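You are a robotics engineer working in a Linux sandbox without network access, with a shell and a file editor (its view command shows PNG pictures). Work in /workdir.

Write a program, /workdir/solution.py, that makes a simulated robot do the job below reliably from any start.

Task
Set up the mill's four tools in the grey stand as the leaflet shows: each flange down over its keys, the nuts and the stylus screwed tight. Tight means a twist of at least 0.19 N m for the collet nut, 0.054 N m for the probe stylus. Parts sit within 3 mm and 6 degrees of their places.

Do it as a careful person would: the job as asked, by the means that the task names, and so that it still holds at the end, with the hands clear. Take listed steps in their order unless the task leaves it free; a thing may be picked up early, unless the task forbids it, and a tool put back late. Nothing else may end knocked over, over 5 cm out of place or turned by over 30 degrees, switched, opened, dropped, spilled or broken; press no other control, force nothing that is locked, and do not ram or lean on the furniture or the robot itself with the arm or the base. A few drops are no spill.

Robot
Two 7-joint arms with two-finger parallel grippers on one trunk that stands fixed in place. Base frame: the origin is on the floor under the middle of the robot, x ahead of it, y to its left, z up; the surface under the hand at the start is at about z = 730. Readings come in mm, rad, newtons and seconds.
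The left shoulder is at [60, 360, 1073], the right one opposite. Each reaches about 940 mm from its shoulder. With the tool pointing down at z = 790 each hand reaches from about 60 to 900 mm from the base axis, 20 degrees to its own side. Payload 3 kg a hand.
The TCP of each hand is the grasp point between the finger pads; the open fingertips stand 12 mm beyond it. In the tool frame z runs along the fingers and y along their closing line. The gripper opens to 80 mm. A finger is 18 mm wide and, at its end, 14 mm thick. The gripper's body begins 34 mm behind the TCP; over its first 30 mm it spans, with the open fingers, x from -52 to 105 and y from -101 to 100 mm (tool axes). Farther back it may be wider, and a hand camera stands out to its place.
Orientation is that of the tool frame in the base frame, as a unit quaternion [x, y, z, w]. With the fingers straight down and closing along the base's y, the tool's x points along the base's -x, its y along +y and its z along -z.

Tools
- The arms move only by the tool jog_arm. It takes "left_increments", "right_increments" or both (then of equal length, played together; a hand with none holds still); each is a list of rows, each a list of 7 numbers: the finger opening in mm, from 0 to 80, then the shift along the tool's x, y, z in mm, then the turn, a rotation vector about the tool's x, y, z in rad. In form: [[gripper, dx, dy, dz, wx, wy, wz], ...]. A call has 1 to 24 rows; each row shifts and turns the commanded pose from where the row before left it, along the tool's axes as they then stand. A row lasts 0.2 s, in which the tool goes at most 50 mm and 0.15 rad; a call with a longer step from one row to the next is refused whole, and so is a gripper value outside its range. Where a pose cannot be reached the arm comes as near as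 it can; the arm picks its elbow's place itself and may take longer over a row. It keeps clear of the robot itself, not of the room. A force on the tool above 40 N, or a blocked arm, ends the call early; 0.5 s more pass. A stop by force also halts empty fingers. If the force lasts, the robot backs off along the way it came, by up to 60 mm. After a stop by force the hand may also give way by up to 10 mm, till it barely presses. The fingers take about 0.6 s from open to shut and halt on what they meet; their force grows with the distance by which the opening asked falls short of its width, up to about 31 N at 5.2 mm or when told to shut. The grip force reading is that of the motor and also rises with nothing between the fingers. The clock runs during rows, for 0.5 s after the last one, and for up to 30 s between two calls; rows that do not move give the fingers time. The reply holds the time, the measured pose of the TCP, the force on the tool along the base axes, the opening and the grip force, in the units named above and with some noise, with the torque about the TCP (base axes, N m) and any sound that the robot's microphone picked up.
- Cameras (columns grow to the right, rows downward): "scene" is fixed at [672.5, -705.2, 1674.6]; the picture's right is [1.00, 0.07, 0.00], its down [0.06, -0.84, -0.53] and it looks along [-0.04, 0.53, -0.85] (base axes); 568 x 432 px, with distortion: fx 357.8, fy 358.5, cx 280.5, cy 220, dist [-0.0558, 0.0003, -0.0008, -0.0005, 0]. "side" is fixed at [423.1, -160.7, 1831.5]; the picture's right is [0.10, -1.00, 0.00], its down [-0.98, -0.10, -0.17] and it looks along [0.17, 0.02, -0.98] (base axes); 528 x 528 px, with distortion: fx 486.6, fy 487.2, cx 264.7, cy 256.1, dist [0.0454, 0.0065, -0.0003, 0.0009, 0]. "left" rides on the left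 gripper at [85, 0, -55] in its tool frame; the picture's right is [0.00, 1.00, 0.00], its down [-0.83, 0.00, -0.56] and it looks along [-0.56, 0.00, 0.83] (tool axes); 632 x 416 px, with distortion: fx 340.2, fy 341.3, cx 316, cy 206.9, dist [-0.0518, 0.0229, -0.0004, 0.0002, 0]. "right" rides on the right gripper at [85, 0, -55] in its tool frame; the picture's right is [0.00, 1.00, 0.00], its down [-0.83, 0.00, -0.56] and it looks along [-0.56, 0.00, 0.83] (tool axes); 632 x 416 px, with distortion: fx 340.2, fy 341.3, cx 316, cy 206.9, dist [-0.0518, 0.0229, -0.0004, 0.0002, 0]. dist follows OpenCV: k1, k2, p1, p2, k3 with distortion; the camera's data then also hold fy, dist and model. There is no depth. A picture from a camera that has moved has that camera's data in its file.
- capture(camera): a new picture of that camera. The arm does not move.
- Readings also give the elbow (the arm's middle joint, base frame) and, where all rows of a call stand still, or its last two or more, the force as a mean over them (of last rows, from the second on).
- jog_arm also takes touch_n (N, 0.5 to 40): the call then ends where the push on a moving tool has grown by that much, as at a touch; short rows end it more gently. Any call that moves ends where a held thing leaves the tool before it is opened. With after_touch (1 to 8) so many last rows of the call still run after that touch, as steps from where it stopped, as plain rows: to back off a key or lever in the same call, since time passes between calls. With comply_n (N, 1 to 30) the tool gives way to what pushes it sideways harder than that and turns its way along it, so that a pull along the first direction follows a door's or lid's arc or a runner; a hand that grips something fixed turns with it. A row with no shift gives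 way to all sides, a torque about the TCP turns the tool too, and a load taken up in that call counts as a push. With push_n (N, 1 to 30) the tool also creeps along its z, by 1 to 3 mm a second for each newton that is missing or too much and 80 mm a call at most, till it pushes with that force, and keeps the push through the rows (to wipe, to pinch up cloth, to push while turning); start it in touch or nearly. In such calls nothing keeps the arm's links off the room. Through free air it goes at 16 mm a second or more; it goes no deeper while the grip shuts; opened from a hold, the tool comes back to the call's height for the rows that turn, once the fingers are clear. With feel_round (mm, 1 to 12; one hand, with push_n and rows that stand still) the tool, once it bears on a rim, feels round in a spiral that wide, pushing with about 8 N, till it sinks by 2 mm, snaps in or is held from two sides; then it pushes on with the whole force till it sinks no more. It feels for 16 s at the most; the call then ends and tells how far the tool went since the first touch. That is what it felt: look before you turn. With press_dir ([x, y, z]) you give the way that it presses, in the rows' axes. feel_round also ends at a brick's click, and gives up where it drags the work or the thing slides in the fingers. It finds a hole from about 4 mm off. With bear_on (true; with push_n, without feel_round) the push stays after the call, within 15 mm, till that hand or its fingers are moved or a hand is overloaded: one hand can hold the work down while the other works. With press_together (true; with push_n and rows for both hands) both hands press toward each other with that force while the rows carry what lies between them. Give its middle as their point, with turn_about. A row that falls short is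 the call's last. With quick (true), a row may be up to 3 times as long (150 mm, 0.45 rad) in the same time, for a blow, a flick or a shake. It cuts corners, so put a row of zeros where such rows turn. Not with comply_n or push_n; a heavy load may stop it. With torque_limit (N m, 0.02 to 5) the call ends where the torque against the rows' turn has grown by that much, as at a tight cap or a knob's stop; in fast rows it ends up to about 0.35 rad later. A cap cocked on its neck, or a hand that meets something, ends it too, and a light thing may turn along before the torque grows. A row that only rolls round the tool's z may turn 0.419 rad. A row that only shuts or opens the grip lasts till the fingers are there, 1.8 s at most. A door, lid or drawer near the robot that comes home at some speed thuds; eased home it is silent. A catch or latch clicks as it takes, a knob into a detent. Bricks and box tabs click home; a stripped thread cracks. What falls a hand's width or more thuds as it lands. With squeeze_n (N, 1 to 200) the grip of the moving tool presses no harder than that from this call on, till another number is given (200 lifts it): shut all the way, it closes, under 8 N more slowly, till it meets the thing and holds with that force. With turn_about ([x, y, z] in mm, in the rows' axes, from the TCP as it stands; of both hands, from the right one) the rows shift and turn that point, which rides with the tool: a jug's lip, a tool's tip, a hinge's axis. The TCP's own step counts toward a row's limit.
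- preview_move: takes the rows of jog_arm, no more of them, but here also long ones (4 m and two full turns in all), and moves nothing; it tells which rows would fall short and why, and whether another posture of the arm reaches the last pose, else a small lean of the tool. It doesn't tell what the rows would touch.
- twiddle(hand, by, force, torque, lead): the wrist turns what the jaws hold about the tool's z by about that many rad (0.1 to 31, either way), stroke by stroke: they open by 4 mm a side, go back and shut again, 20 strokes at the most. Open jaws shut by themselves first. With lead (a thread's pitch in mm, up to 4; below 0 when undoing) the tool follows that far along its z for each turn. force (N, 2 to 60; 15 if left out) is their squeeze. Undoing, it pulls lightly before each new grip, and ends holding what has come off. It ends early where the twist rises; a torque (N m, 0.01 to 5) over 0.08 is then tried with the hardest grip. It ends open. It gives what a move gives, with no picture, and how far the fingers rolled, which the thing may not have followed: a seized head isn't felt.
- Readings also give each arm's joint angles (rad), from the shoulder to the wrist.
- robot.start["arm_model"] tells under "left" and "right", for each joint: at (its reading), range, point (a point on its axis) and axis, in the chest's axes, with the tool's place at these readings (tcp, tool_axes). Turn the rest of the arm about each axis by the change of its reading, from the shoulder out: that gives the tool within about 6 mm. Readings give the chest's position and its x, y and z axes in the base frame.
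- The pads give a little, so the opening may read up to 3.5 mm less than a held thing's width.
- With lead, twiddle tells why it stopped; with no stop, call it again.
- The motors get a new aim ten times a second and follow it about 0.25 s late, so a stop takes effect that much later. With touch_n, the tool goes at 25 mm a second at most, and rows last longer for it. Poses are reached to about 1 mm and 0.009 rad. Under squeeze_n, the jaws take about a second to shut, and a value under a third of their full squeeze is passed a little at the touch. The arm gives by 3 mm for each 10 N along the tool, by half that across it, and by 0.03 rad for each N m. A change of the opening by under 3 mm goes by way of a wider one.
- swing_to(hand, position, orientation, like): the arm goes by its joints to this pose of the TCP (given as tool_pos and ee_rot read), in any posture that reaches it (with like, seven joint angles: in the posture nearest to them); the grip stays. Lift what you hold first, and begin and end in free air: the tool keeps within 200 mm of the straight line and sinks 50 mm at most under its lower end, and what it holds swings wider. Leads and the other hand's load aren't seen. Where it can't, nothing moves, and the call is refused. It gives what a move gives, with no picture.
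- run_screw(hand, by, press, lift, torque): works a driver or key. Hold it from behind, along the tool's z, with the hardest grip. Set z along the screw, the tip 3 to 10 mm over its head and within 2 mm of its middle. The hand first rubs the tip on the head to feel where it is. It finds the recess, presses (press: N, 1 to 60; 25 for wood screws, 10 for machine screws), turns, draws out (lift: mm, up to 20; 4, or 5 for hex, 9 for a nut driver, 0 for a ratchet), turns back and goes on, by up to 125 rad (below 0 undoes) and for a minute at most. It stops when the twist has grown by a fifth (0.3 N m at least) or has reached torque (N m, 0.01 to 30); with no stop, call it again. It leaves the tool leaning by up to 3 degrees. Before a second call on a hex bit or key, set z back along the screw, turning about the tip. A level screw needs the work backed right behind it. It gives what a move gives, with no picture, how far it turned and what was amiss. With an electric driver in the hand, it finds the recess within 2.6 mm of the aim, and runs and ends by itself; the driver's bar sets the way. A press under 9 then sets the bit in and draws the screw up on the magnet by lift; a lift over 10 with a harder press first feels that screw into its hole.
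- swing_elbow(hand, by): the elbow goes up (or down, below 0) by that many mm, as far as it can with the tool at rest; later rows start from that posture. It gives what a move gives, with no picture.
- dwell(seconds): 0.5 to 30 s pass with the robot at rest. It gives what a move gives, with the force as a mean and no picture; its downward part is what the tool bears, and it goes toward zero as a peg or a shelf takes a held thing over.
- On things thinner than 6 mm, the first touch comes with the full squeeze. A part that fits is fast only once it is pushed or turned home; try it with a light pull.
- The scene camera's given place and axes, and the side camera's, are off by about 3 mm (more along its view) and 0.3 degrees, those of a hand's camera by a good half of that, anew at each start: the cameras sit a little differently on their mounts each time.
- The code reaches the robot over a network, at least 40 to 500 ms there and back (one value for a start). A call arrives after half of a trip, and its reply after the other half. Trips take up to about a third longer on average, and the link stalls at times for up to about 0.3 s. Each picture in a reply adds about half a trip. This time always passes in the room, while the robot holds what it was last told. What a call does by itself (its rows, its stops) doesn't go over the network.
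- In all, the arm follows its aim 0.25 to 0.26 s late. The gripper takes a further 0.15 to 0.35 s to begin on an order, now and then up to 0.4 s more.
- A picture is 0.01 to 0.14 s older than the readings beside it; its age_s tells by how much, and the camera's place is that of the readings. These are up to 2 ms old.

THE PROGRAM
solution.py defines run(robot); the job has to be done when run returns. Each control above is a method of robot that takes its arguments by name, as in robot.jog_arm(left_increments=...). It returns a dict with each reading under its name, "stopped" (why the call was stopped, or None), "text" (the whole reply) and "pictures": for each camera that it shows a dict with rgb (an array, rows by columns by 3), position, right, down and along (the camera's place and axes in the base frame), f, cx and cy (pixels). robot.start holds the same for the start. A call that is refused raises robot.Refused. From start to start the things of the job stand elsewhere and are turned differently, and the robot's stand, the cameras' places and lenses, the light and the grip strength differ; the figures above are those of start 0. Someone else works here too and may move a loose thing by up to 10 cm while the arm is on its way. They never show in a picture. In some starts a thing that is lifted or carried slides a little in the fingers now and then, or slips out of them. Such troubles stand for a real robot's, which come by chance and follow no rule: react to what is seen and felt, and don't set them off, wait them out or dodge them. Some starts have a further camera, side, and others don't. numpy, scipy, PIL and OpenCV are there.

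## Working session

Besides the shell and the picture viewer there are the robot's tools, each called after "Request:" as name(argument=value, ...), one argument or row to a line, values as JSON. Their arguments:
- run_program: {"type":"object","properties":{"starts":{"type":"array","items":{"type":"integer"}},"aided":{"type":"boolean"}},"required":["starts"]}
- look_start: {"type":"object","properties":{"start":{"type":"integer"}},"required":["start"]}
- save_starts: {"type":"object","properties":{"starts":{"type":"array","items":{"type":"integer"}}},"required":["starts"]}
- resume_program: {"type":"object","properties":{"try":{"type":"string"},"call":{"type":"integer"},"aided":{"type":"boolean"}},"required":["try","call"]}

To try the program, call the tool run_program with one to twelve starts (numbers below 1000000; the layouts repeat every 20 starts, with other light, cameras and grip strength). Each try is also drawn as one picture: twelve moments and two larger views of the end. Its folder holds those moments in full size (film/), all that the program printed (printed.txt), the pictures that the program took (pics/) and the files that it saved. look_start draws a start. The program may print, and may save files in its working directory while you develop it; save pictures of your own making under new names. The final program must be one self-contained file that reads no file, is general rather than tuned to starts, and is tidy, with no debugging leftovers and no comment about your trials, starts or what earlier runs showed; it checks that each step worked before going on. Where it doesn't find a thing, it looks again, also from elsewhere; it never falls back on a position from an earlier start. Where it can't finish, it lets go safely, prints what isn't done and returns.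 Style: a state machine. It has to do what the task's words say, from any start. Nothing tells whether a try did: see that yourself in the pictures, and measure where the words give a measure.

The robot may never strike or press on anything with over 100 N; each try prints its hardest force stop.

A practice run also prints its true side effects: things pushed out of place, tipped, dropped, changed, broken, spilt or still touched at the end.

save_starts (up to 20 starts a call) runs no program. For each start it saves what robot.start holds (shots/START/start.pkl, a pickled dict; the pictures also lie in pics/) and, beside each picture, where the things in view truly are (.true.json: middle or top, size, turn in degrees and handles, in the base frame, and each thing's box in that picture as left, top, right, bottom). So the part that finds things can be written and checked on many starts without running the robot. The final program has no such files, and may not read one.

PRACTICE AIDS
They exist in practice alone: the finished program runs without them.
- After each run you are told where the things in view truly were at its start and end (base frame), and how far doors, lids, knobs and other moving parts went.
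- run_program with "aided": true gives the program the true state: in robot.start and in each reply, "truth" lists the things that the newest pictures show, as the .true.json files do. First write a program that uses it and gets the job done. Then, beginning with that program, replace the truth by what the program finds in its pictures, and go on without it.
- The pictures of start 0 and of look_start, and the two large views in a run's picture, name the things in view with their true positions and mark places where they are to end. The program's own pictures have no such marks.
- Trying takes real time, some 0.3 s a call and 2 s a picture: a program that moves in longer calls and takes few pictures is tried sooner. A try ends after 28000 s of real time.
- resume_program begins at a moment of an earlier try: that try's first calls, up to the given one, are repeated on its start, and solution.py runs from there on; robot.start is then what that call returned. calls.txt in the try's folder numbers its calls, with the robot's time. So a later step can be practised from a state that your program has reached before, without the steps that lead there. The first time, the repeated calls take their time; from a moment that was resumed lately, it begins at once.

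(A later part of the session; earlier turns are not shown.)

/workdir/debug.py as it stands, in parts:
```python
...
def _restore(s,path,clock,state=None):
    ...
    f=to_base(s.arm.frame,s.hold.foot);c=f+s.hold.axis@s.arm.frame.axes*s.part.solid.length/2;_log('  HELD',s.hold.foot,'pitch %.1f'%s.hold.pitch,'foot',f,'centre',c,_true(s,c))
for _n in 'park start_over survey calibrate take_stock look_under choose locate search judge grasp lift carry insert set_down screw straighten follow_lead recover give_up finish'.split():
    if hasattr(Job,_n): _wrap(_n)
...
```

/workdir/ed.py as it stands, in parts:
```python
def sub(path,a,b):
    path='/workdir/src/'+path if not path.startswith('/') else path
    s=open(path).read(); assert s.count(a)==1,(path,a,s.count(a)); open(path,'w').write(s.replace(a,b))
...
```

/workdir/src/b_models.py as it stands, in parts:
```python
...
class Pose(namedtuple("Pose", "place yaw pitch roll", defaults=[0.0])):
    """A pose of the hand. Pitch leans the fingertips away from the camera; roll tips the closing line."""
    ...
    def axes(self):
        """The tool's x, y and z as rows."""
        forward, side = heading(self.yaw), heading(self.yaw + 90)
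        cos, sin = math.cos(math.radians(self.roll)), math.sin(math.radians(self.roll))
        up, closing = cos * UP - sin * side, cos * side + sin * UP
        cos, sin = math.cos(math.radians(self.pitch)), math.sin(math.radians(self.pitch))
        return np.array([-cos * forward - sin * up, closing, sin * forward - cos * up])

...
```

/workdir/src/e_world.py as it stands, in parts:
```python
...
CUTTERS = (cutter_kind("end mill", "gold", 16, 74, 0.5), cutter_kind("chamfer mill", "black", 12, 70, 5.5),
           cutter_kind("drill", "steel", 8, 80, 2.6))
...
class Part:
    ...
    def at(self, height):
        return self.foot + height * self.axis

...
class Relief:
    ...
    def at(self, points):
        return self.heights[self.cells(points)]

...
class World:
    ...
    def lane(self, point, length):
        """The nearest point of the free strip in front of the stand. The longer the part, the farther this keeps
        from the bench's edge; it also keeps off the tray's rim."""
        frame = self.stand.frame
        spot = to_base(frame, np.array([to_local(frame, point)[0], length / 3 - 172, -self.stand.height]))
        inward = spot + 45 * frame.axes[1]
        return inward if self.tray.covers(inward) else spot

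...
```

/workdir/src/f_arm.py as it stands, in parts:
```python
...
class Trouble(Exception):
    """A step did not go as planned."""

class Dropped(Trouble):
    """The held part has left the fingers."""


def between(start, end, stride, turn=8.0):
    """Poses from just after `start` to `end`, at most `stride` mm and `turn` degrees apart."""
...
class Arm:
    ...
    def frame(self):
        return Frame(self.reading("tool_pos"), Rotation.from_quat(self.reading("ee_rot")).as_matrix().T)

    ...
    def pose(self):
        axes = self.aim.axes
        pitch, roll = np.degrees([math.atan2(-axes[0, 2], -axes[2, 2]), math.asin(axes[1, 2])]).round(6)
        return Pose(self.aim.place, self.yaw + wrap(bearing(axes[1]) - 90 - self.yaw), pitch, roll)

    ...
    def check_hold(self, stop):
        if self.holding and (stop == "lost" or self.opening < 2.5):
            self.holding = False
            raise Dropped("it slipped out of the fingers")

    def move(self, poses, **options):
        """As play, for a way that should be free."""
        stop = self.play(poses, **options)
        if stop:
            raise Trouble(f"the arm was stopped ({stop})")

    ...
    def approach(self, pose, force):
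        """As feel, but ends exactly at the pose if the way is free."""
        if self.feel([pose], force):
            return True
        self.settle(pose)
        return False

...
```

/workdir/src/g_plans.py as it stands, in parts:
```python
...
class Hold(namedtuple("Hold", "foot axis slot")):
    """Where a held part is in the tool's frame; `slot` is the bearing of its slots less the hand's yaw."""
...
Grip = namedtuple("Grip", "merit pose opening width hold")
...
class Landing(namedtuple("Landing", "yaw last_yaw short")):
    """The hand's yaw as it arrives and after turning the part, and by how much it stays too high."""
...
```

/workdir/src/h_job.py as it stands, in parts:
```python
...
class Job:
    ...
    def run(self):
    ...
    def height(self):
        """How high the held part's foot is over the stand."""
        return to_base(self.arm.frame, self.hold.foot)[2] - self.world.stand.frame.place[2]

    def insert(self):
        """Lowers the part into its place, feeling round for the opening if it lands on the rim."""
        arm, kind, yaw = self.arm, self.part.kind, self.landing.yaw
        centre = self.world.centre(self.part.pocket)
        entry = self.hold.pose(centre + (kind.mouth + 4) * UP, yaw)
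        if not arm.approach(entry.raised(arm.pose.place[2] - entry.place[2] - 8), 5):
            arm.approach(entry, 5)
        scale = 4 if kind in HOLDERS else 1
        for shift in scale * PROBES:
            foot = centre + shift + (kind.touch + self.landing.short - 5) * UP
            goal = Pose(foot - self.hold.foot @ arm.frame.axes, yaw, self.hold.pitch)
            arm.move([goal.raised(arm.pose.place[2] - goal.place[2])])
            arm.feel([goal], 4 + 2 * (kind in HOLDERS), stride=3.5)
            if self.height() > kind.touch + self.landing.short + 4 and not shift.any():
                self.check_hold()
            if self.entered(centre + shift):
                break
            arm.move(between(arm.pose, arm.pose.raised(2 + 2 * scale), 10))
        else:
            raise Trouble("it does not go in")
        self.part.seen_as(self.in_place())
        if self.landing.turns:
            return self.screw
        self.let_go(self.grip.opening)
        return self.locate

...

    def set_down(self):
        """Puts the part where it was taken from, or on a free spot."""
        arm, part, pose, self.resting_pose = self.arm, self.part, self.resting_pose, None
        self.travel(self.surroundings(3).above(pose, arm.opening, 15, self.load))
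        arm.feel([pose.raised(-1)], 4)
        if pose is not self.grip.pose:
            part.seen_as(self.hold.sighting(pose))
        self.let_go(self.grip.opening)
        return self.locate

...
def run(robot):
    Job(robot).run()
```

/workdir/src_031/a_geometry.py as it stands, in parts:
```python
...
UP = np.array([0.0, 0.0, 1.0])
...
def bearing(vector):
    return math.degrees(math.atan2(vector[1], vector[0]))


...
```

View /workdir/v/a.png

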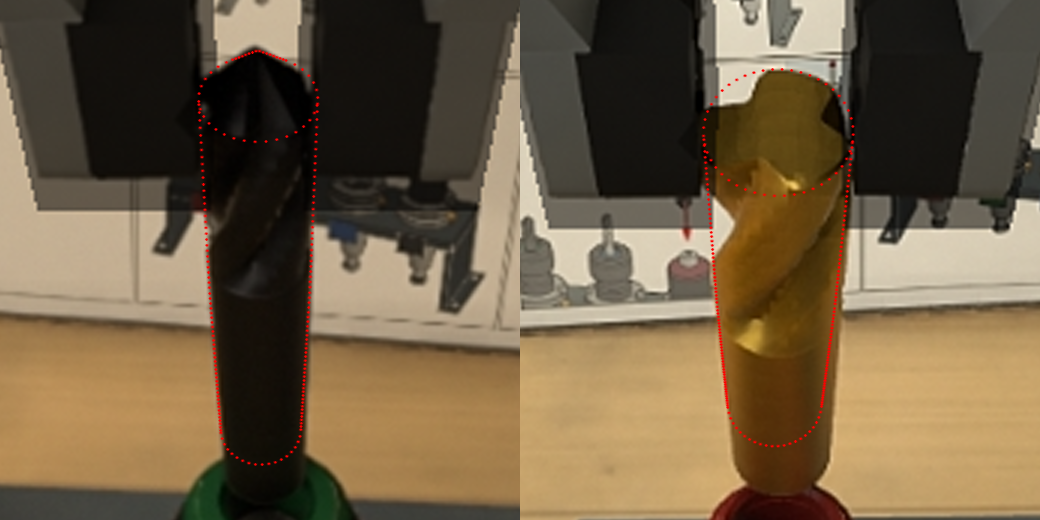

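```bash
cd /workdir && cp -r src src_032 && python - <<'E'
from ed import *
sub('f_arm.py','''class Dropped(Trouble):
    """The held part has left the fingers."""


''','')
sub('f_arm.py','raise Dropped(','raise Trouble(')
sub('h_job.py','''            arm.approach(entry, 5)
        scale =''','''            arm.approach(entry, 5)
        if kind in CUTTERS and not self.hold.pitch and self.height() > kind.mouth + 8:
            return self.stand_aside
        scale =''')
sub('h_job.py','''    def set_down(self):
''','''    def stand_aside(self):
        """A cutter that touches early has slid and hangs by its tip: it is stood on the bench for a new grip."""
        world, slide = self.world, self.height() - self.part.kind.mouth
        self.hold = self.hold._replace(foot=self.hold.foot - slide * self.hold.axis)
        spot = world.lane(self.arm.pose.place, self.part.solid.length)
        self.resting_pose = self.hold.pose(spot, bearing(world.stand.frame.axes[1]))
        return self.set_down

    def set_down(self):
''')
sub('/workdir/debug.py','insert set_down','insert stand_aside set_down')
E
grep -n "STATE grasp ('end mill'\|GRIP\|STATE insert ('end mill'" runs/032_start99/log.txt | awk -F: '$1>305 && $1<335' | cut -c1-330; grep -n "STATE \(grasp\|insert\) ('chamfer" -A1 runs/031_start42/log.txt | cut -c1-330; sed -n '225,228p' runs/032_start99/calls.txt
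cat > res_held.sh <<'E'
#!/bin/bash
# res_held.sh run grasp_clock landing_yaw : resumes at insert, with the part in an end grip
cat > /tmp/resume.py <<EOT

def _MAIN(J):
    _restore(J,'/workdir/runs/$1',$2,'grasp');J.steps=[];k=J.part.kind;a=J.arm
    J.hold=Hold(np.array([0,0,k.grip],float),-UP,None);J.grip=Grip(0,Pose(J.part.at(k.grip),20.,0.),k.width+17,k.width,J.hold);J.resting_pose=J.grip.pose
    J.landing=Landing($3,$3,0.0);a.holding=True;a.grip=0.0;a.aim=a.frame;a.yaw=$3
    J.park=J.insert;J.run()
EOT
python build.py debug.py /tmp/resume.py
E
chmod +x res_held.sh
```

```text
316: 374.0 #217 STATE grasp ('end mill', 0) att 1
317:  GRIP Pose(place=array([ 667.1, -445.9,  798. ]), yaw=np.float64(30.0), pitch=np.float64(0.0), roll=np.float64(0.0)) op 33 merit -0.1 hold Hold(foot=array([ 0.,  0., 64.]), axis=array([ 0.,  0., -1.]), slot=None) Landing(yaw=np.float64(-0.4597347792685156), last_yaw=np.float64(-0.4597347792685156), short=np.float64(0.0)) 
329: 396.1 #227 STATE insert ('end mill', 0) att 1
567: 869.7 #405 STATE grasp ('chamfer mill', 1) att 1
568-  GRIP Pose(place=array([ 667.3, -489.5,  793.8]), yaw=np.float64(30.0), pitch=np.float64(0.0), roll=np.float64(0.0)) op 29 merit -0.1 hold Hold(foot=array([ 0.,  0., 60.]), axis=array([ 0.,  0., -1.]), slot=None) Landing(yaw=np.float64(2.7270001601964253), last_yaw=np.float64(2.7270001601964253), short=np.float64(0.0)) 
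--
623: 978.0 #447 STATE grasp ('chamfer mill', 1) att 5.5
624-  GRIP Pose(place=array([ 636.8, -169. ,  764.8]), yaw=np.float64(180.0210236605734), pitch=np.float64(-65.0), roll=0.0) op 30.999999832762 merit 8.6 hold Hold(foot=array([-30. ,   0. ,  18.4]), axis=array([ 0.9,  0. , -0.4]), slot=None) None Pose(place=array([ 537.2, -169. ,  764.8]), yaw=np.float64(180.0210236605734), pitc
--
648:1019.6 #464 STATE grasp ('chamfer mill', 1) att 6.5
649-  GRIP Pose(place=array([ 542.7, -169.8,  789.8]), yaw=np.float64(20.0), pitch=np.float64(0.0), roll=np.float64(0.0)) op 29 merit -0.0 hold Hold(foot=array([ 0.,  0., 60.]), axis=array([ 0.,  0., -1.]), slot=None) Landing(yaw=np.float64(2.7270001601964253), last_yaw=np.float64(2.7270001601964253), short=np.float64(0.0)) 
--
660:1038.4 #473 STATE insert ('chamfer mill', 1) att 6.5
661-   1039.8 #474 2 {'touch_n': 5} [ 670.6 -146.1  968.3] yaw 3 p 0 F [0.2, -0.8, 1.1] Tz 0.01 op 10.7 j7 0.358 ['stopped in row 2 (right hand): the force on the tool changed by as much as was asked; the commanded pose now l']
225 391.6 s jog_arm
226 393.0 s jog_arm
227 396.1 s jog_arm
228 397.3 s jog_arm
```

```bash
cd /workdir && ls && diff -r src src_032; cat res_held.sh; cat build.py
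```

```text
brief.sh
build.py
cams.pkl
data.py
debug.py
ed.py
exp
geo.py
held.py
lab.py
mock.py
mont.py
pics
res.sh
res_held.sh
runs
shots
show.sh
solution.py
src
src_016
src_020
src_022
src_024
src_025
src_026
src_029
src_031
src_032
start0
story.py
t_aud2.py
t_aud3.py
t_audit.py
t_b.py
t_b2.py
t_bench.py
t_c.py
t_cal.py
t_ch.py
t_ch2.py
t_cl.py
t_col.py
t_cov.py
t_find.py
t_free.py
t_fx.py
t_hold.py
t_hold2.py
t_hold3.py
t_hunt.py
t_j.py
t_miss.py
t_o.py
t_ov.py
t_p.py
t_p2.py
t_pr.py
t_pr2.py
t_prof.py
t_q.py
t_rect.py
t_res.py
t_room.py
t_s.py
t_s2.py
t_sec.py
t_slip.py
t_stand.py
t_stand2.py
t_stand3.py
t_twist.py
t_w.py
t_w2.py
v
diff -r src/f_arm.py src_032/f_arm.py
8a9,12
> class Dropped(Trouble):
>     """The held part has left the fingers."""
> 
> 
105c109
<             raise Trouble("it slipped out of the fingers")
---
>             raise Dropped("it slipped out of the fingers")
diff -r src/h_job.py src_032/h_job.py
409,410d408
<         if kind in CUTTERS and not self.hold.pitch and self.height() > kind.mouth + 8:
<             return self.stand_aside
451,458d448
< 
<     def stand_aside(self):
<         """A cutter that touches early has slid and hangs by its tip: it is stood on the bench for a new grip."""
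<         world, slide = self.world, self.height() - self.part.kind.mouth
<         self.hold = self.hold._replace(foot=self.hold.foot - slide * self.hold.axis)
<         spot = world.lane(self.arm.pose.place, self.part.solid.length)
<         self.resting_pose = self.hold.pose(spot, bearing(world.stand.frame.axes[1]))
<         return self.set_down
#!/bin/bash
# res_held.sh run grasp_clock landing_yaw : resumes at insert, with the part in an end grip
cat > /tmp/resume.py <<EOT

def _MAIN(J):
    _restore(J,'/workdir/runs/$1',$2,'grasp');J.steps=[];k=J.part.kind;a=J.arm
    J.hold=Hold(np.array([0,0,k.grip],float),-UP,None);J.grip=Grip(0,Pose(J.part.at(k.grip),20.,0.),k.width+17,k.width,J.hold);J.resting_pose=J.grip.pose
    J.landing=Landing($3,$3,0.0);a.holding=True;a.grip=0.0;a.aim=a.frame;a.yaw=$3
    J.park=J.insert;J.run()
EOT
python build.py debug.py /tmp/resume.py
import glob,sys
s=open('/workdir/src/0_doc.txt').read()+''.join(open(f).read() for f in sorted(glob.glob('/workdir/src/[a-z]_*.py')))
for f in sys.argv[1:]: s+=open(f).read()
compile(s,'solution.py','exec');open('/workdir/solution.py','w').write(s);print(s.count('\n'),'lines')
```

```bash
cd /workdir && sed -n 1,330p src/h_job.py
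```

```text
# ---------------------------------------------------------------- the state machine

FRESH_STARTS = 4
ATTEMPTS = 30      # at one step of the leaflet
PROBES = np.concatenate([radius * heading(np.arange(count) * 360.0 / count)
                         for radius, count in ((0.0, 1), (1.2, 6), (2.4, 10), (3.6, 14))])


class Job:
    """Each state does one thing, checks it, and returns the next state."""

    def __init__(self, robot):
        self.robot, self.arm, self.camera, self.world = robot, Arm(robot, "right"), Camera(), World()
        self.steps, self.undone = list(LEAFLET), []
        self.references, self.leads, self.tried, self.misses = [], [], [], []
        self.part = self.grip = self.hold = self.landing = self.resting_pose = None
        self.attempts, self.looked_under = 0, False

    def run(self):
        state, last_resorts = self.park, {self.start_over: self.finish, self.give_up: self.finish, self.finish: None}
        while state:
            try:
                state = state()
            except (Trouble, self.robot.Refused) as trouble:
                print(f"Trouble in {state.__name__}{f' ({self.part.kind.name})' if self.part else ''}: {trouble}")
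                state = last_resorts.get(state, self.recover if self.part else self.start_over)

    # ---- moving and looking

    @property
    def load(self):
        return self.hold.skin(self.part.solid) if self.arm.holding else None

    def surroundings(self, margin):
        """The relief of everything that is not in the hand."""
        return self.world.relief(without=self.part if self.arm.holding else None).widened(margin)

    def travel(self, *goals):
        """Goes to the last pose by way of the others, as low as is safe; with a part, at a walking pace."""
        arm, poses = self.arm, [self.arm.pose]
        opening, stride = (arm.opening, 22) if arm.holding else (arm.grip, 45)
        for corner in route(arm.pose, list(goals), self.surroundings(12), opening, self.load):
            if np.linalg.norm(corner.place - poses[-1].place) > 0.01 or corner[1:] != poses[-1][1:]:
                poses += between(poses[-1], corner, stride)
        arm.move(poses[1:])

    def lower(self, pose, slack):
        """Brings the open hand down to the pose, gently, and at most `slack` mm short of it."""
        arm = self.arm
        outside = pose.shifted(self.world.stand.way_out(pose, hand_skin(round(arm.grip))))
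        above = self.surroundings(12).above(outside, arm.grip, 3)
        self.travel(above.raised(15))
        met = arm.approach(above, 6) or arm.feel([outside, pose], 6, stride=4)
        if met and np.linalg.norm(arm.pose.place - pose.place) > slack:
            raise Trouble("the fingers met something")

    def emerge(self):
        """Draws the hand and what it holds out from under the stand's plate. True if it was there."""
        arm, points = self.arm, hand_skin(round(self.arm.opening))
        shift = self.world.stand.way_out(arm.pose, np.r_[points, self.load] if arm.holding else points)
        if shift.any():
            arm.feel([arm.pose.shifted(shift).raised(3)], 22)
        return shift.any()

    def unwind(self):
        """Rises high over the bench, backing off first if need be, and takes up a roomy posture."""
        arm = self.arm
        for back in (0, 80):
            pose = arm.pose.shifted(-back * arm.pose.axes[2])
            high = pose.raised(max(0.0, self.world.bench + 330 - pose.place[2]))
            if not arm.play(between(arm.pose, pose, 30) + between(pose, high, 30)):
                break
        arm.play(between(arm.pose, Pose(arm.pose.place, arm.pose.yaw, 0.0), 30))
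        arm.swing_home()

    def take(self, width):
        """Closes the fingers on something of that width; with None, of any width."""
        arm = self.arm
        arm.shut(width or self.part.kind.width)
        if not arm.holding or width and not -4 < arm.opening - width < 1.5:
            arm.holding = False
            raise Trouble("the fingers did not close on it")

    def let_go(self, opening):
        """Opens the fingers and rises until they have room to open fully. What clings to them is twisted off."""
        arm = self.arm
        arm.open(opening)
        self.hold = None
        self.emerge()
        released, clear = arm.pose, self.surroundings(12).above(arm.pose.raised(10), 80, 10)
        if not in_reach(clear.place, 15):
            clear = clear.shifted(40 * unit(SHOULDER - clear.place))
        arm.play(between(arm.pose, clear, 25))
        for turn in (15, -15):
            if arm.reading("force")[2] < -5:
                arm.feel([released], 8)
                arm.feel([arm.pose._replace(yaw=released.yaw + turn)], 15)
                arm.play(between(arm.pose, clear, 25))
        arm.grip = 80.0

    def look_from(self, pose):
        self.travel(pose)
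        return self.arm.look(self.camera)

    # ---- getting to know the bench

    def park(self):
        """Takes the left hand out of the way."""
        left = Arm(self.robot, "left")
        left.move(between(left.pose, Pose(np.array([450.0, 480.0, 1100.0]), 0.0, 0.0), 45))
        return self.survey

    def survey(self):
        """Looks over the bench for the stand, the rack and the tray; if need be, from further places."""
        world = self.world
        for spots in (((600, -480), (600, -180), (590, 90)), ((480, 150), (480, -200), (480, -650), (720, -350))):
            for x, y in spots:
                pose = Pose(np.array([x, y, 1100.0]), 0.0, -20.0)
                self.arm.move(between(self.arm.pose, pose, 45))
                self.references.append((pose, self.arm.look(self.camera)))
            views = [view for _, view in self.references]
            self.camera.balance(views)
            self.camera.align(views)
            if all([find_fixture(fixture, views, world.bench) for fixture in (world.stand, world.rack, world.tray)]):
                world.stand.face(views)
                return self.calibrate
        raise Trouble("the stand, the rack or the tray was not found")

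    def calibrate(self):
        """Feels the height of the stand, then fits the stand and the camera's mount to pictures from all sides."""
        arm, world, stand = self.arm, self.world, self.world.stand
        spot = Pose(to_base(stand.frame, np.array([0, -28, 12])), bearing(stand.frame.axes[1]), 0.0)
        arm.grip = 0.0
        arm.move(between(arm.pose, spot.raised(200), 45) + between(spot.raised(200), spot.raised(25), 45))
        if arm.play(between(arm.pose, spot.raised(-20), 1.3), touch_n=4) != "touch":
            raise Trouble("the stand's top was not felt")
        world.rest_on(arm.frame.place[2] - 12.4 - stand.height)
        arm.grip = 80.0
        views = [view for _, view in self.references]
        views += [self.look_from(viewpoint(stand.frame.place, yaw, 195)) for yaw in steps(*yaw_range(spot.place), 100)]
        self.camera.align(views)
        fit = fit_edges(stand.outline, stand.frame, views, (5, 5, 0, 0, 0, 0.05), (3, 3, 3, 0.01, 0.01, 0.01),
                        (8, 6, 4, 3, 2, 2, 1.5, 1.5))
        if fit.support < 0.6:
            raise Trouble("the stand does not look as it should")
        stand.frame, self.camera.mount = fit.frame, fit.mount
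        for fixture in (world.rack, world.tray):
            find_fixture(fixture, views, world.bench)
        return self.take_stock

    def take_stock(self):
        """Looks closely at the tray, and notes the parts that stand in it and in the rack."""
        world = self.world
        for yaw in (60.0, -15.0):
            pose = viewpoint(world.tray.frame.place + 20 * UP, yaw, 240, -10.0)
            self.references.append((pose, self.look_from(pose)))
        for kind in sorted({part.kind for part in world.parts}, key=lambda kind: (-kind.solid.radius, kind.name)):
            found = self.at_home(kind, [view for _, view in self.references])
            for part in (part for part in world.parts if part.kind is kind):
                for sighting in found:
                    if part.foot is None and sighting.score > FAINT and not world.taken(sighting, part):
                        part.seen_as(sighting)
        if not self.attempts and any(part.foot is None for part in world.parts):
            raise Trouble("a part is missing from the rack or the tray")
        world.holes = [circle_edges(part.at(part.kind.sink), part.solid.radius + 2, 3).points
                       for part in world.parts if part.kind.sink and part.foot is not None]
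        return self.choose

    def at_home(self, kind, views):
        """Sightings of such a part standing in its rack or tray, in pictures taken from the reference poses."""
        fixture = self.world.home(kind)
        spans = [steps(-half, half, 2.5) for half in fixture.half - 8]
        centres = to_base(fixture.frame, grid(*spans, [kind.solid.length / 2 - kind.sink]))
        views = views[:-2] if kind in HOLDERS else views[-2:]
        return sightings(kind.solid, centres, UP, kind.sink - 1, views, STANDING, 8)

    def look_under(self):
        """With the holders in place, notes how it looks under the stand, where a small part may come to lie."""
        stand, self.looked_under = self.world.stand, True
        middle = to_base(stand.frame, np.array([0, -38, -stand.height]))
        for turn in (25, -25):
            pose = viewpoint(middle, bearing(stand.frame.axes[1]) + turn, 225, PEERING)
            self.references.insert(0, (pose, self.look_from(pose)))
        return self.choose

    # ---- finding the next part

    def choose(self):
        if not self.steps:
            return self.finish
        if self.steps[0][0] not in HOLDERS and not self.looked_under:
            return self.look_under
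        kind, pocket = self.steps.pop(0)
        goal = self.world.stand.pocket(pocket)
        self.part = min((part for part in self.world.parts if part.kind is kind and part.pocket is None),
                        key=lambda part: np.inf if part.foot is None else np.linalg.norm(part.foot - goal))
        self.part.pocket, self.attempts, self.leads, self.tried, self.misses = pocket, 0, [], [], []
        return self.search if self.part.foot is None else self.locate

    def locate(self):
        """Takes a close look where the part is thought to be."""
        part = self.part
        views = [self.look_from(pose) for pose in viewpoints(part, self.world, self.arm.pose.yaw)]
        leniency = self.attempts + 6 * self.world.stand.shelters(part.middle)
        sighting = self.world.close_look(part, views, np.interp(leniency, (5, 15), (LIKELY, FAINT)))
        if sighting is None:
            self.misses.append(part.foot)
            self.attempts += 0.5
            return self.follow_lead if self.leads else self.search
        part.seen_as(sighting)
        if part.kind in HOLDERS and tilt(part.axis) < 6:
            part.slot = slot_bearing(part.foot, views)
        self.leads = []
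        return self.judge

    def search(self):
        """Takes the survey's pictures again, and hunts for the part wherever they have changed."""
        part, world = self.part, self.world
        self.attempts += 3
        if self.attempts > ATTEMPTS:
            return self.give_up
        part.foot = None
        views = [self.look_from(pose) for pose, _ in self.references]
        found = [sighting for sighting in self.at_home(part.kind, views) if sighting.score > FAINT]
        for view, (_, earlier) in zip(views, self.references):
            world.heed_news(view, earlier, part)
        found += world.leads(part, views) + [self.in_place()]
        self.leads = []
        for sighting in sorted(found, key=self.promise, reverse=True):
            apart = all(np.linalg.norm(sighting.foot - lead.foot) > 25 for lead in self.leads)
            if apart and not world.taken(sighting, part):
                self.leads.append(sighting)
        del self.leads[5:]
        return self.follow_lead

    def promise(self, lead):
        """The lead's score, less for each time that the hand has been there in vain."""
        misses = sum(np.linalg.norm(foot - lead.foot) < 20 for foot in self.misses)
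        return lead.score * 0.8 ** (misses + len(self.tried_at(lead.foot, 20)))

    def follow_lead(self):
        self.part.seen_as(self.leads.pop(0))
        return self.locate

    def in_place(self):
        """The part as it would stand if it had just been put in its place."""
        kind = self.part.kind
        return Sighting(LIKELY, self.world.centre(self.part.pocket) + kind.touch * UP, UP, kind.hidden - 1)

    def tried_at(self, foot, radius):
        """The hand's poses in this step's earlier grips on a part that was seen about here."""
        return [pose for earlier, pose in self.tried if np.linalg.norm(earlier - foot) < radius]

    def judge(self):
        """Decides from the part's pose what is left to do with it."""
        part, kind = self.part, self.part.kind
        if self.world.seated(part, part) and (part.tight or not kind.twist):
            part.placed = True
            return self.choose
        self.attempts += 1
        if self.attempts > ATTEMPTS:
            return self.give_up
        on_thread = kind.twist and self.world.excess(part, part) < kind.touch - kind.seat + 2
        return self.screw if on_thread else self.grasp

    # ---- bringing it to its place

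    def landings(self, relief, kind, hold, opening):
        stand = self.world.stand.frame
        return landings(relief, kind, hold, self.world.centre(self.part.pocket), bearing(stand.axes[0]), opening)

    def reachable(self, plans, hold, *way):
        """The first of these landings that the arm can reach by way of those poses, with some room to spare."""
        kind, centre = self.part.kind, self.world.centre(self.part.pocket)
        high, low = centre + np.outer([kind.mouth + 70, kind.touch - 15], UP)
        for plan in plans:
            down = hold.pose(high, plan.yaw), hold.pose(low, plan.yaw)
            turn = [hold.pose(low, plan.last_yaw)] if plan.turns else []
            if self.arm.can_reach(*way, *down, *turn, hold.pose(high, plan.last_yaw)):
                return plan
        return None

    def grips(self, style, relief):
        """The grips of that style: the roomy ones first, those tried here later, and those tried twice not at all."""
        tried = [attitude(pose) for pose in self.tried_at(self.part.foot, 4)]
        for margin in (7, 4, 1.5):
            wide = relief.widened(margin)
            grips = [(tried.count(attitude(grip.pose)), grip) for grip in style(self.part, wide, margin)]
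            for tries, grip in sorted(grips, key=lambda pair: 4 * pair[0] - pair[1].merit):
                if tries < 2 and accessible(grip, wide, self.world.stand):
                    yield grip

    def direct_grip(self, style, kind):
        """A grip from which the part can go to its place, and the landing for it."""
        others, plans, unreachable = self.world.relief(without=self.part).widened(2), {}, set()
        for grip in self.grips(style, self.world.relief()):
            hold = grip.hold
            alike = (round(hold.pitch), *np.rint(hold.foot), hold.slot, grip.opening)
            if alike not in plans:
                plans[alike] = self.landings(others, kind, hold, grip.opening)
            if plans[alike] and attitude(grip.pose) not in unreachable:
                if plan := self.reachable(plans[alike], hold, *visit(grip.pose)):
                    return grip, plan, grip.pose
                unreachable.add(attitude(grip.pose))
        return None

    def interim_grip(self, style):
        """A grip from which the part can be laid handier, and the pose that does so."""
        others, useless = self.world.relief(without=self.part).widened(8), set()
        for grip in self.grips(style, self.world.relief_round(self.part)):
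            if (attitude(grip.pose), round(grip.hold.pitch)) not in useless:
                spot = laying(others, self.world, self.part, grip)
                if spot and self.arm.can_reach(*visit(grip.pose), spot):
                    return grip, None, spot
                useless.add((attitude(grip.pose), round(grip.hold.pitch)))
        return None

    def drawing_grip(self):
        """A grip by which the part can be drawn out from under the stand, and the pose that it is drawn to."""
        world, middle = self.world, self.part.middle
        if self.part.kind in HOLDERS or not world.stand.shelters(middle):
            return None
        for grip in self.grips(functools.partial(tip_grips, world.stand), world.relief_round(self.part)):
            spot = grip.pose.shifted((world.lane(middle, 130) - middle) * [1, 1, 0])
            if self.arm.can_reach(*visit(grip.pose), spot):
                return grip, None, spot
        return None
```

```bash
cd /workdir && sed -n 330,720p src/h_job.py
```

```text
    def plan_grip(self):
        kind = self.part.kind
        plan = (self.direct_grip(end_grips, kind) or self.direct_grip(side_grips, kind)
                or kind.twist and self.direct_grip(side_grips, kind._replace(twist=0.0))
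                or self.drawing_grip() or self.interim_grip(flange_grips) or self.interim_grip(side_grips)
                or self.interim_grip(rough_grips))
        if not plan:
            raise Trouble("there is no room to grip it")
        return plan

    def grasp(self):
        self.grip, self.landing, self.resting_pose = self.plan_grip()
        self.tried.append((self.part.foot, self.grip.pose))
        self.arm.grip = self.grip.opening
        self.lower(self.grip.pose, 3)
        self.take(self.grip.width)
        self.hold = Hold.of(self.arm.frame, self.part.foot, self.part.axis, self.grip.hold.slot)
        return self.lift

    def lift(self):
        arm = self.arm
        if self.emerge() and self.landing:
            self.resting_pose = arm.pose.raised(-3)
        hangs = self.landing and self.part.kind in HOLDERS and self.hold.slot is None
        if hangs:
            self.hold = self.grip.hold
        if arm.feel([self.surroundings(3).above(arm.pose.raised(8), arm.opening, 8, self.load)], 22):
            arm.holding = False
            raise Trouble("it is stuck")
        return self.straighten if hangs else self.carry if self.landing else self.set_down

    def straighten(self):
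        """Finds out how a holder has come to hang in the fingers."""
        self.travel(self.surroundings(12).above(self.arm.pose._replace(roll=0.0), self.arm.opening, 15, self.load))
        self.check_hold(steps(-75, 75, 1.5))
        plans = self.landings(self.surroundings(2), self.part.kind, self.hold, self.grip.opening)
        self.landing = self.reachable(plans, self.hold)
        return self.carry if self.landing else self.set_down

    def carry(self):
        """Takes the part over its pocket; if it is upright, by way of the strip in front of the stand."""
        world, hold, opening, here = self.world, self.hold, self.arm.opening, self.arm.pose
        centre, relief, length = world.centre(self.part.pocket), self.surroundings(12), max(self.part.solid.length, 100)
        if np.linalg.norm((here.place - centre)[:2]) > 60 and tilt(self.part.axis) < 10:
            turning = world.lane(centre, length)
            yaw = min((self.landing.yaw, bearing(world.stand.frame.axes[1])),
                      key=lambda yaw: max(0.0, -relief.room(hold.pose(turning + 15 * UP, yaw), opening)))
            first = Pose(world.lane(here.place, length), yaw if abs(yaw - here.yaw) < 50 else here.yaw, 0.0)
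            way = [hold.pose(world.lane(pose.place, length), pose.yaw)
                   for pose in [first] + between(first, Pose(turning, yaw, 0.0), 70, 90)]
            self.travel(*way[:-1], relief.above(way[-1], opening, 15, self.load))
        self.travel(relief.above(hold.pose(centre, self.landing.yaw), opening, 18, self.load))
        return self.insert

    def check_hold(self, swings=(0.0,)):
        """Measures how far the part has slid along its axis, and by which of these angles it has swung."""
        solid, view = self.part.solid, self.arm.look(self.camera)
        holds, slides = [self.hold.swung(swing) for swing in swings], solid.length / 2 + steps(-16, 4, 0.5)[:, None]
        centres = np.concatenate([to_base(view.hand, hold.foot + slides * hold.axis) for hold in holds])
        axes = np.repeat([hold.axis @ view.hand.axes for hold in holds], len(slides), 0)
        expected = likeness(solid, to_base(view.hand, self.hold.foot + solid.length / 2 * self.hold.axis)[None],
                            self.hold.axis @ view.hand.axes, [view], -1, 0.7)[0]
        for sighting in sightings(solid, centres, axes, -1, [view], LOOSE if len(swings) > 1 else HELD, 4)[:1]:
            hold = Hold.of(view.hand, sighting.foot, sighting.axis, self.hold.slot)
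            if sighting.score > max(FAINT, 1.2 * expected) and np.linalg.norm(hold.foot - self.hold.foot) > 2:
                self.hold = hold

    def height(self):
        """How high the held part's foot is over the stand."""
        return to_base(self.arm.frame, self.hold.foot)[2] - self.world.stand.frame.place[2]

    def insert(self):
        """Lowers the part into its place, feeling round for the opening if it lands on the rim."""
        arm, kind, yaw = self.arm, self.part.kind, self.landing.yaw
        centre = self.world.centre(self.part.pocket)
        entry = self.hold.pose(centre + (kind.mouth + 4) * UP, yaw)
        if not arm.approach(entry.raised(arm.pose.place[2] - entry.place[2] - 8), 5):
            arm.approach(entry, 5)
        if kind in CUTTERS and not self.hold.pitch and self.height() > kind.mouth + 8:
            return self.stand_aside
        scale = 4 if kind in HOLDERS else 1
        for shift in scale * PROBES:
            foot = centre + shift + (kind.touch + self.landing.short - 5) * UP
            goal = Pose(foot - self.hold.foot @ arm.frame.axes, yaw, self.hold.pitch)
            arm.move([goal.raised(arm.pose.place[2] - goal.place[2])])
            arm.feel([goal], 4 + 2 * (kind in HOLDERS), stride=3.5)
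            if self.height() > kind.touch + self.landing.short + 4 and not shift.any():
                self.check_hold()
            if self.entered(centre + shift):
                break
            arm.move(between(arm.pose, arm.pose.raised(2 + 2 * scale), 10))
        else:
            raise Trouble("it does not go in")
        self.part.seen_as(self.in_place())
        if self.landing.turns:
            return self.screw
        self.let_go(self.grip.opening)
        return self.locate

    def entered(self, centre):
        """Works the part home from where it has touched. False if it stands on the rim instead."""
        arm, kind = self.arm, self.part.kind
        if self.landing.turns:
            if self.height() < kind.mouth + 2.5:
                self.turn_pressing(self.landing.last_yaw, 8, 2.5)
                if self.height() < kind.mouth - 2 or arm.feel([arm.pose.raised(3)], 4, stride=1.5):
                    return True
                arm.move(between(arm.pose, self.hold.pose(centre + (kind.mouth + 2) * UP, self.landing.yaw), 10))
            return False
        for swing in (-4, 4, 0) if kind in HOLDERS and self.hold.slot is not None else ():
            if kind.seat + 2.5 < self.height() < kind.seat + 12:
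                self.turn_pressing(self.landing.yaw + swing, 0.9, 5)
        return self.height() < kind.caught

    def turn_pressing(self, yaw, pace, force):
        """Turns the held part round its axis while pressing it down."""
        arm = self.arm
        foot = to_base(arm.aim, self.hold.foot)
        arm.play([self.hold.pose(foot, turn) for turn in steps(arm.pose.yaw, yaw, pace)[1:]], about=self.hold.foot,
                 push_n=force, press_dir=[float(value) for value in -self.hold.axis])

    def stand_aside(self):
        """A cutter that touches early has slid and hangs by its tip: it is stood on the bench for a new grip."""
        world, slide = self.world, self.height() - self.part.kind.mouth
        self.hold = self.hold._replace(foot=self.hold.foot - slide * self.hold.axis)
        spot = world.lane(self.arm.pose.place, self.part.solid.length)
        self.resting_pose = self.hold.pose(spot, bearing(world.stand.frame.axes[1]))
        return self.set_down

    def set_down(self):
        """Puts the part where it was taken from, or on a free spot."""
        arm, part, pose, self.resting_pose = self.arm, self.part, self.resting_pose, None
        self.travel(self.surroundings(3).above(pose, arm.opening, 15, self.load))
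        arm.feel([pose.raised(-1)], 4)
        if pose is not self.grip.pose:
            part.seen_as(self.hold.sighting(pose))
        self.let_go(self.grip.opening)
        return self.locate

    # ---- screwing

    def plan_strokes(self, opening):
        part, kind = self.part, self.part.kind
        foot = self.world.centre(part.pocket) + kind.seat * UP
        relief = self.world.relief(without=part).widened(2)
        for hold in screwing_holds(kind):
            for allowed in (1, 3.5, 6):
                plan = sweep(relief, hold, foot, opening, allowed)
                if plan and self.arm.can_reach(hold.pose(foot, plan.yaw), hold.pose(foot, plan.last_yaw)):
                    return hold, foot + plan.short * UP, plan
        raise Trouble("there is no room to turn it")

    def screw(self):
        """Turns the part stroke by stroke until it is tight."""
        arm, part, kind = self.arm, self.part, self.part.kind
        opening, self.hold = kind.width + 11, None
        arm.open(opening)
        hold, foot, plan = self.plan_strokes(opening)
        start, about, pace = hold.pose(foot, plan.yaw), hold.foot if hold.pitch else None, 8 if hold.pitch else 17
        self.lower(start, 2)
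        for _ in range(math.ceil(7 * 360 / (plan.yaw - plan.last_yaw))):
            arm.settle(start)
            self.take(kind.width)
            stroke = [hold.pose(foot, yaw) for yaw in steps(plan.yaw, plan.last_yaw, pace)[1:]]
            if arm.play(stroke, about, torque_limit=max(0.1, kind.twist)):
                part.tight = self.tighten(hold, foot, plan.last_yaw)
            if part.tight:
                part.foot = foot - plan.short * UP
                self.let_go(opening)
                return self.locate
            arm.open(opening)
            arm.move([hold.pose(foot, yaw) for yaw in steps(arm.pose.yaw, plan.yaw, pace)])
        raise Trouble("it does not get tight")

    def tighten(self, hold, foot, last_yaw):
        """Turns on in small steps. True once the part has twice borne a third more twist than is asked."""
        arm, wanted, borne = self.arm, 1.35 * self.part.kind.twist, 0
        for yaw in np.arange(arm.pose.yaw - 3, max(last_yaw, arm.pose.yaw - 65), -3):
            arm.move([hold.pose(foot, yaw)])
            borne += arm.reading("ft_torque")[2] > 0.7 * wanted and arm.twist() > wanted
            if borne == 2 or arm.reading("ft_torque")[2] > 2 * wanted + 0.05:
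                return True
        return False

    # ---- mishaps, and the end

    def lay_here(self):
        """Lays the held part straight down, if the bench is free there and the arm gets low enough. True if it did."""
        def gap():
            return to_base(arm.frame, self.load)[:, 2].min() - self.world.bench

        arm = self.arm
        if self.surroundings(8).room(arm.pose, arm.opening, self.load) > gap() - 10:
            arm.play(between(arm.pose, arm.pose.raised(-gap() - 1), 5), touch_n=4)
        if gap() > 12:
            return False
        self.part.seen_as(self.hold.sighting(arm.frame))
        self.let_go(self.grip.opening)
        self.unwind()
        return True

    def recover(self):
        """Puts down what is held, frees the hand, and looks for the part where it is likeliest to be."""
        arm, part = self.arm, self.part
        self.attempts += 1
        if self.attempts > ATTEMPTS:
            return self.give_up
        near_place = self.hold and np.linalg.norm((arm.frame.place - self.in_place().foot)[:2]) < 40
        if arm.holding and self.hold and not (near_place and self.height() < part.kind.caught):
            if arm.cramped:
                if self.lay_here():
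                    return self.locate
                self.unwind()
            if self.resting_pose:
                return self.set_down
            arm.feel([arm.pose.raised(-350)], 4)
        next_state = self.search if part.foot is None or len(self.tried_at(part.foot, 4)) > 1 else self.locate
        if near_place:
            part.seen_as(self.in_place())
            next_state = self.locate
        elif self.hold and np.linalg.norm((arm.frame.place - self.grip.pose.place)[:2]) > 30:
            next_state = self.search
        self.let_go(max(arm.grip, arm.opening + 10))
        self.unwind()
        return next_state

    def start_over(self):
        """Frees the hand and gets to know the bench afresh."""
        self.attempts += 1
        if self.attempts > FRESH_STARTS:
            return self.finish
        self.camera, self.world, self.references = Camera(), World(), []
        self.unwind()
        self.arm.open(80)
        return self.survey

    def give_up(self):
        """Leaves this step, and those that build on it, undone."""
        pocket = self.part.pocket
        self.undone += [(self.part.kind, pocket)] + [step for step in self.steps if step[1] == pocket]
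        self.steps = [step for step in self.steps if step[1] != pocket]
        if self.arm.holding and self.hold:
            self.arm.feel([self.arm.pose.raised(-250)], 4)
        self.let_go(self.arm.opening + 10)
        return self.choose

    def finish(self):
        """Tells what is left undone, and takes the hand clear."""
        arm = self.arm
        for kind, pocket in self.undone + self.steps:
            print(f"Not done: the {kind.name} of pocket {pocket + 1}")
        arm.open(max(arm.grip, arm.opening + 8))
        arm.play(between(arm.pose, arm.pose.raised(max(10.0, self.world.bench + 300 - arm.pose.place[2])), 30))
        return None


def run(robot):
    Job(robot).run()
```

```bash
cd /workdir && ./res_held.sh 032_start99 374.0 -0.46; cat brief.sh
```

```text
2234 lines
#!/bin/bash
# brief.sh run from_clock to_clock
awk -v a=$2 -v b=$3 '{ if ($2 ~ /^#/) t=$1+0; if (t>=a && t<=b) print }' runs/$1/log.txt | grep -v 'STATE judge\|STATE choose\|picture' | sed 's/np.float64//g; s/array//g; s/\(\.[0-9]\)[0-9]\{3,\}/\1/g; s/(right hand): //; s/the force on the tool changed by as much as was asked.*/TOUCH/; s/ \+/ /g' | grep -v -E "${5:-^ [0-9.]+ #[0-9]+ [0-9]+ [^a-z]*(touch_n[^a-z]*)?yaw.*j7 [-0-9.]+ $}" | cut -c1-${4:-260}
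```

Request:
resume_program(
  try="032_start99",
  call=227,
)

```text
start 99: the program ran to its end; ended at 452 s after 33 calls; force stops 0; side effects: none; picture: runs/033_start99/film.png
truly, at the start (base frame, mm): collet chuck middle [559.0, 173.0, 808.0], turned -65.0 degrees; large collet middle [547.0, -512.0, 763.0], turned -90.0 degrees; end mill middle [667.0, -446.0, 771.0], turned -90.0 degrees; collet chuck middle [559.0, 91.0, 808.0], turned -125.0 degrees; medium collet middle [547.0, -570.0, 763.0], turned -90.0 degrees; chamfer mill middle [667.0, -490.0, 769.0], turned -90.0 degrees; collet chuck middle [641.0, 91.0, 808.0], turned -30.0 degrees; small collet middle [547.0, -454.0, 763.0], turned -90.0 degrees; twist drill middle [667.0, -534.0, 774.0], turned -90.0 degrees; touch probe middle [641.0, 173.0, 818.0], turned -75.0 degrees; collet nut middle [611.0, -450.0, 766.0], turned -94.0 degrees; collet nut middle [622.0, -517.0, 766.0], turned -85.0 degrees; collet nut middle [598.0, -583.0, 766.0], turned -93.0 degrees; probe stylus middle [667.0, -578.0, 771.0], turned -90.0 degrees; setting block middle [730.0, 418.0, 748.0], turned 0.0 degrees; toe strap middle [581.0, 433.0, 737.0], turned 3.0 degrees
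truly, at the end (base frame, mm): collet chuck middle [670.0, -232.0, 808.0], turned -90.0 degrees; large collet middle [670.0, -67.0, 878.0], turned -108.0 degrees; end mill middle [670.0, -67.0, 897.0], turned 86.0 degrees; collet chuck middle [670.0, -149.0, 808.0], turned -90.0 degrees; medium collet middle [670.0, -148.0, 878.0], turned -104.0 degrees; chamfer mill middle [667.0, -490.0, 769.0], turned -90.0 degrees; collet chuck middle [670.0, -67.0, 808.0], turned -91.0 degrees; small collet middle [670.0, -232.0, 878.0], turned -111.0 degrees; twist drill middle [667.0, -534.0, 774.0], turned -90.0 degrees; touch probe middle [670.0, -314.0, 818.0], turned -89.0 degrees; collet nut middle [609.0, -450.0, 766.0], turned -93.0 degrees; collet nut middle [622.0, -517.0, 766.0], turned -85.0 degrees; collet nut middle [598.0, -583.0, 766.0], turned -93.0 degrees; probe stylus middle [667.0, -578.0, 771.0], turned -90.0 degrees; leaflet middle [971.0, -165.0, 863.0], turned -87.0 degrees; toe strap middle [581.0, 505.0, 737.0], turned -2.0 degrees
clock 451.7 calls 33 pictures 4
```

```bash
cd /workdir && ./brief.sh 033_start99 0 2000 | head -80; cat runs/033_start99/printed.txt | tail -20
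```

```text
 0.0 #0 STATE insert ('end mill', 0) att 0
 397.4 #1 2 {'touch_n': 5} [670.3 -66.8 976.8] yaw -1 p 0 F [-0.5, 0.5, -0.1] Tz 0.03 op 14.8 j7 0.316 ['stopped in row 2 TOUCH
 397.4 #1 STATE stand_aside ('end mill', 0) att 0
 397.4 #1 STATE set_down ('end mill', 0) att 0
 403.0 #3 4 {'touch_n': 4} [524.5 -66.3 811.9] yaw -0 p 0 F [0.7, -0.4, -0.1] Tz 0.0 op 14.8 j7 0.351 ['stopped in row 4 TOUCH
 405.2 #5 STATE locate ('end mill', 0) att 0
 SEEN judge 0.67 centre [502.1 -67.6 738. ] foot z 737.6 tilt 89.4 bearing 179 slot None 
 409.9 #9 STATE grasp ('end mill', 0) att 1
 GRIP Pose(place=([482.9, -67.2, 745.3]), yaw=(178.7), pitch=(-50.0), roll=(0.0)) op 33 merit 6.5 hold Hold(foot=([30.2, 0. , 48. ]), axis=([-0.6, 0. , -0.8]), slot=None) Landing(yaw=(28.7), last_yaw=(28.7), short=(0.0)) 
 426.1 #16 STATE lift ('end mill', 0) att 1
 427.2 #17 STATE carry ('end mill', 0) att 1
 434.0 #19 STATE insert ('end mill', 0) att 1
 441.9 #25 13 {'touch_n': 4} [663.2 -70.9 915.7] yaw 29 p 40 F [-0.2, -0.7, -0.3] Tz 0.0 op 15.5 j7 -0.887 ['stopped in row 13 TOUCH
 entered True [670.3 -66.6 824. ] height 35.6
 444.3 #27 STATE locate ('end mill', 0) att 1
 SEEN judge 0.59 centre [671. -66.9 897.4] foot z 860.4 tilt 0.0 bearing 0 slot None 
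 449.4 #31 STATE finish ('end mill', 0) att 1
clock 451.7 calls 33 pictures 4
```

```bash
cd /workdir && ./res_held.sh 031_start42 1019.6 2.73
```

```text
2234 lines
```

Request:
resume_program(
  try="031_start42",
  call=473,
)

```text
start 42: the program ran to its end; ended at 1092 s after 32 calls; force stops 0; side effects: none; picture: runs/034_start42/film.png
truly, at the start (base frame, mm): collet chuck middle [559.0, 173.0, 808.0], turned -65.0 degrees; large collet middle [547.0, -512.0, 763.0], turned -90.0 degrees; end mill middle [667.0, -446.0, 771.0], turned -90.0 degrees; collet chuck middle [559.0, 91.0, 808.0], turned -125.0 degrees; medium collet middle [547.0, -570.0, 763.0], turned -90.0 degrees; chamfer mill middle [667.0, -490.0, 769.0], turned -90.0 degrees; collet chuck middle [641.0, 91.0, 808.0], turned -30.0 degrees; small collet middle [547.0, -454.0, 763.0], turned -90.0 degrees; twist drill middle [667.0, -534.0, 774.0], turned -90.0 degrees; touch probe middle [641.0, 173.0, 818.0], turned -75.0 degrees; collet nut middle [617.0, -449.0, 766.0], turned -92.0 degrees; collet nut middle [619.0, -512.0, 766.0], turned -84.0 degrees; collet nut middle [616.0, -582.0, 766.0], turned -94.0 degrees; probe stylus middle [667.0, -578.0, 771.0], turned -90.0 degrees; setting block middle [730.0, 418.0, 748.0], turned 0.0 degrees; knurled nut middle [730.0, 463.0, 752.0], turned -90.0 degrees
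truly, at the end (base frame, mm): collet chuck middle [670.0, -230.0, 808.0], turned -90.0 degrees; large collet middle [670.0, -66.0, 878.0], turned -109.0 degrees; end mill middle [670.0, -66.0, 897.0], turned 86.0 degrees; collet chuck middle [670.0, -148.0, 808.0], turned -90.0 degrees; medium collet middle [671.0, -149.0, 878.0], turned -120.0 degrees; chamfer mill middle [671.0, -149.0, 895.0], turned -159.0 degrees; collet chuck middle [670.0, -66.0, 808.0], turned -89.0 degrees; small collet middle [670.0, -230.0, 878.0], turned -128.0 degrees; twist drill middle [667.0, -534.0, 774.0], turned -90.0 degrees; touch probe middle [670.0, -312.0, 818.0], turned -91.0 degrees; collet nut middle [617.0, -449.0, 766.0], turned -92.0 degrees; collet nut middle [619.0, -512.0, 766.0], turned -84.0 degrees; collet nut middle [616.0, -582.0, 766.0], turned -94.0 degrees; probe stylus middle [667.0, -578.0, 771.0], turned -90.0 degrees; leaflet middle [944.0, -162.0, 863.0], turned -93.0 degrees; toe strap middle [581.0, 505.0, 737.0], turned -2.0 degrees
clock 1092.3 calls 32 pictures 4
```

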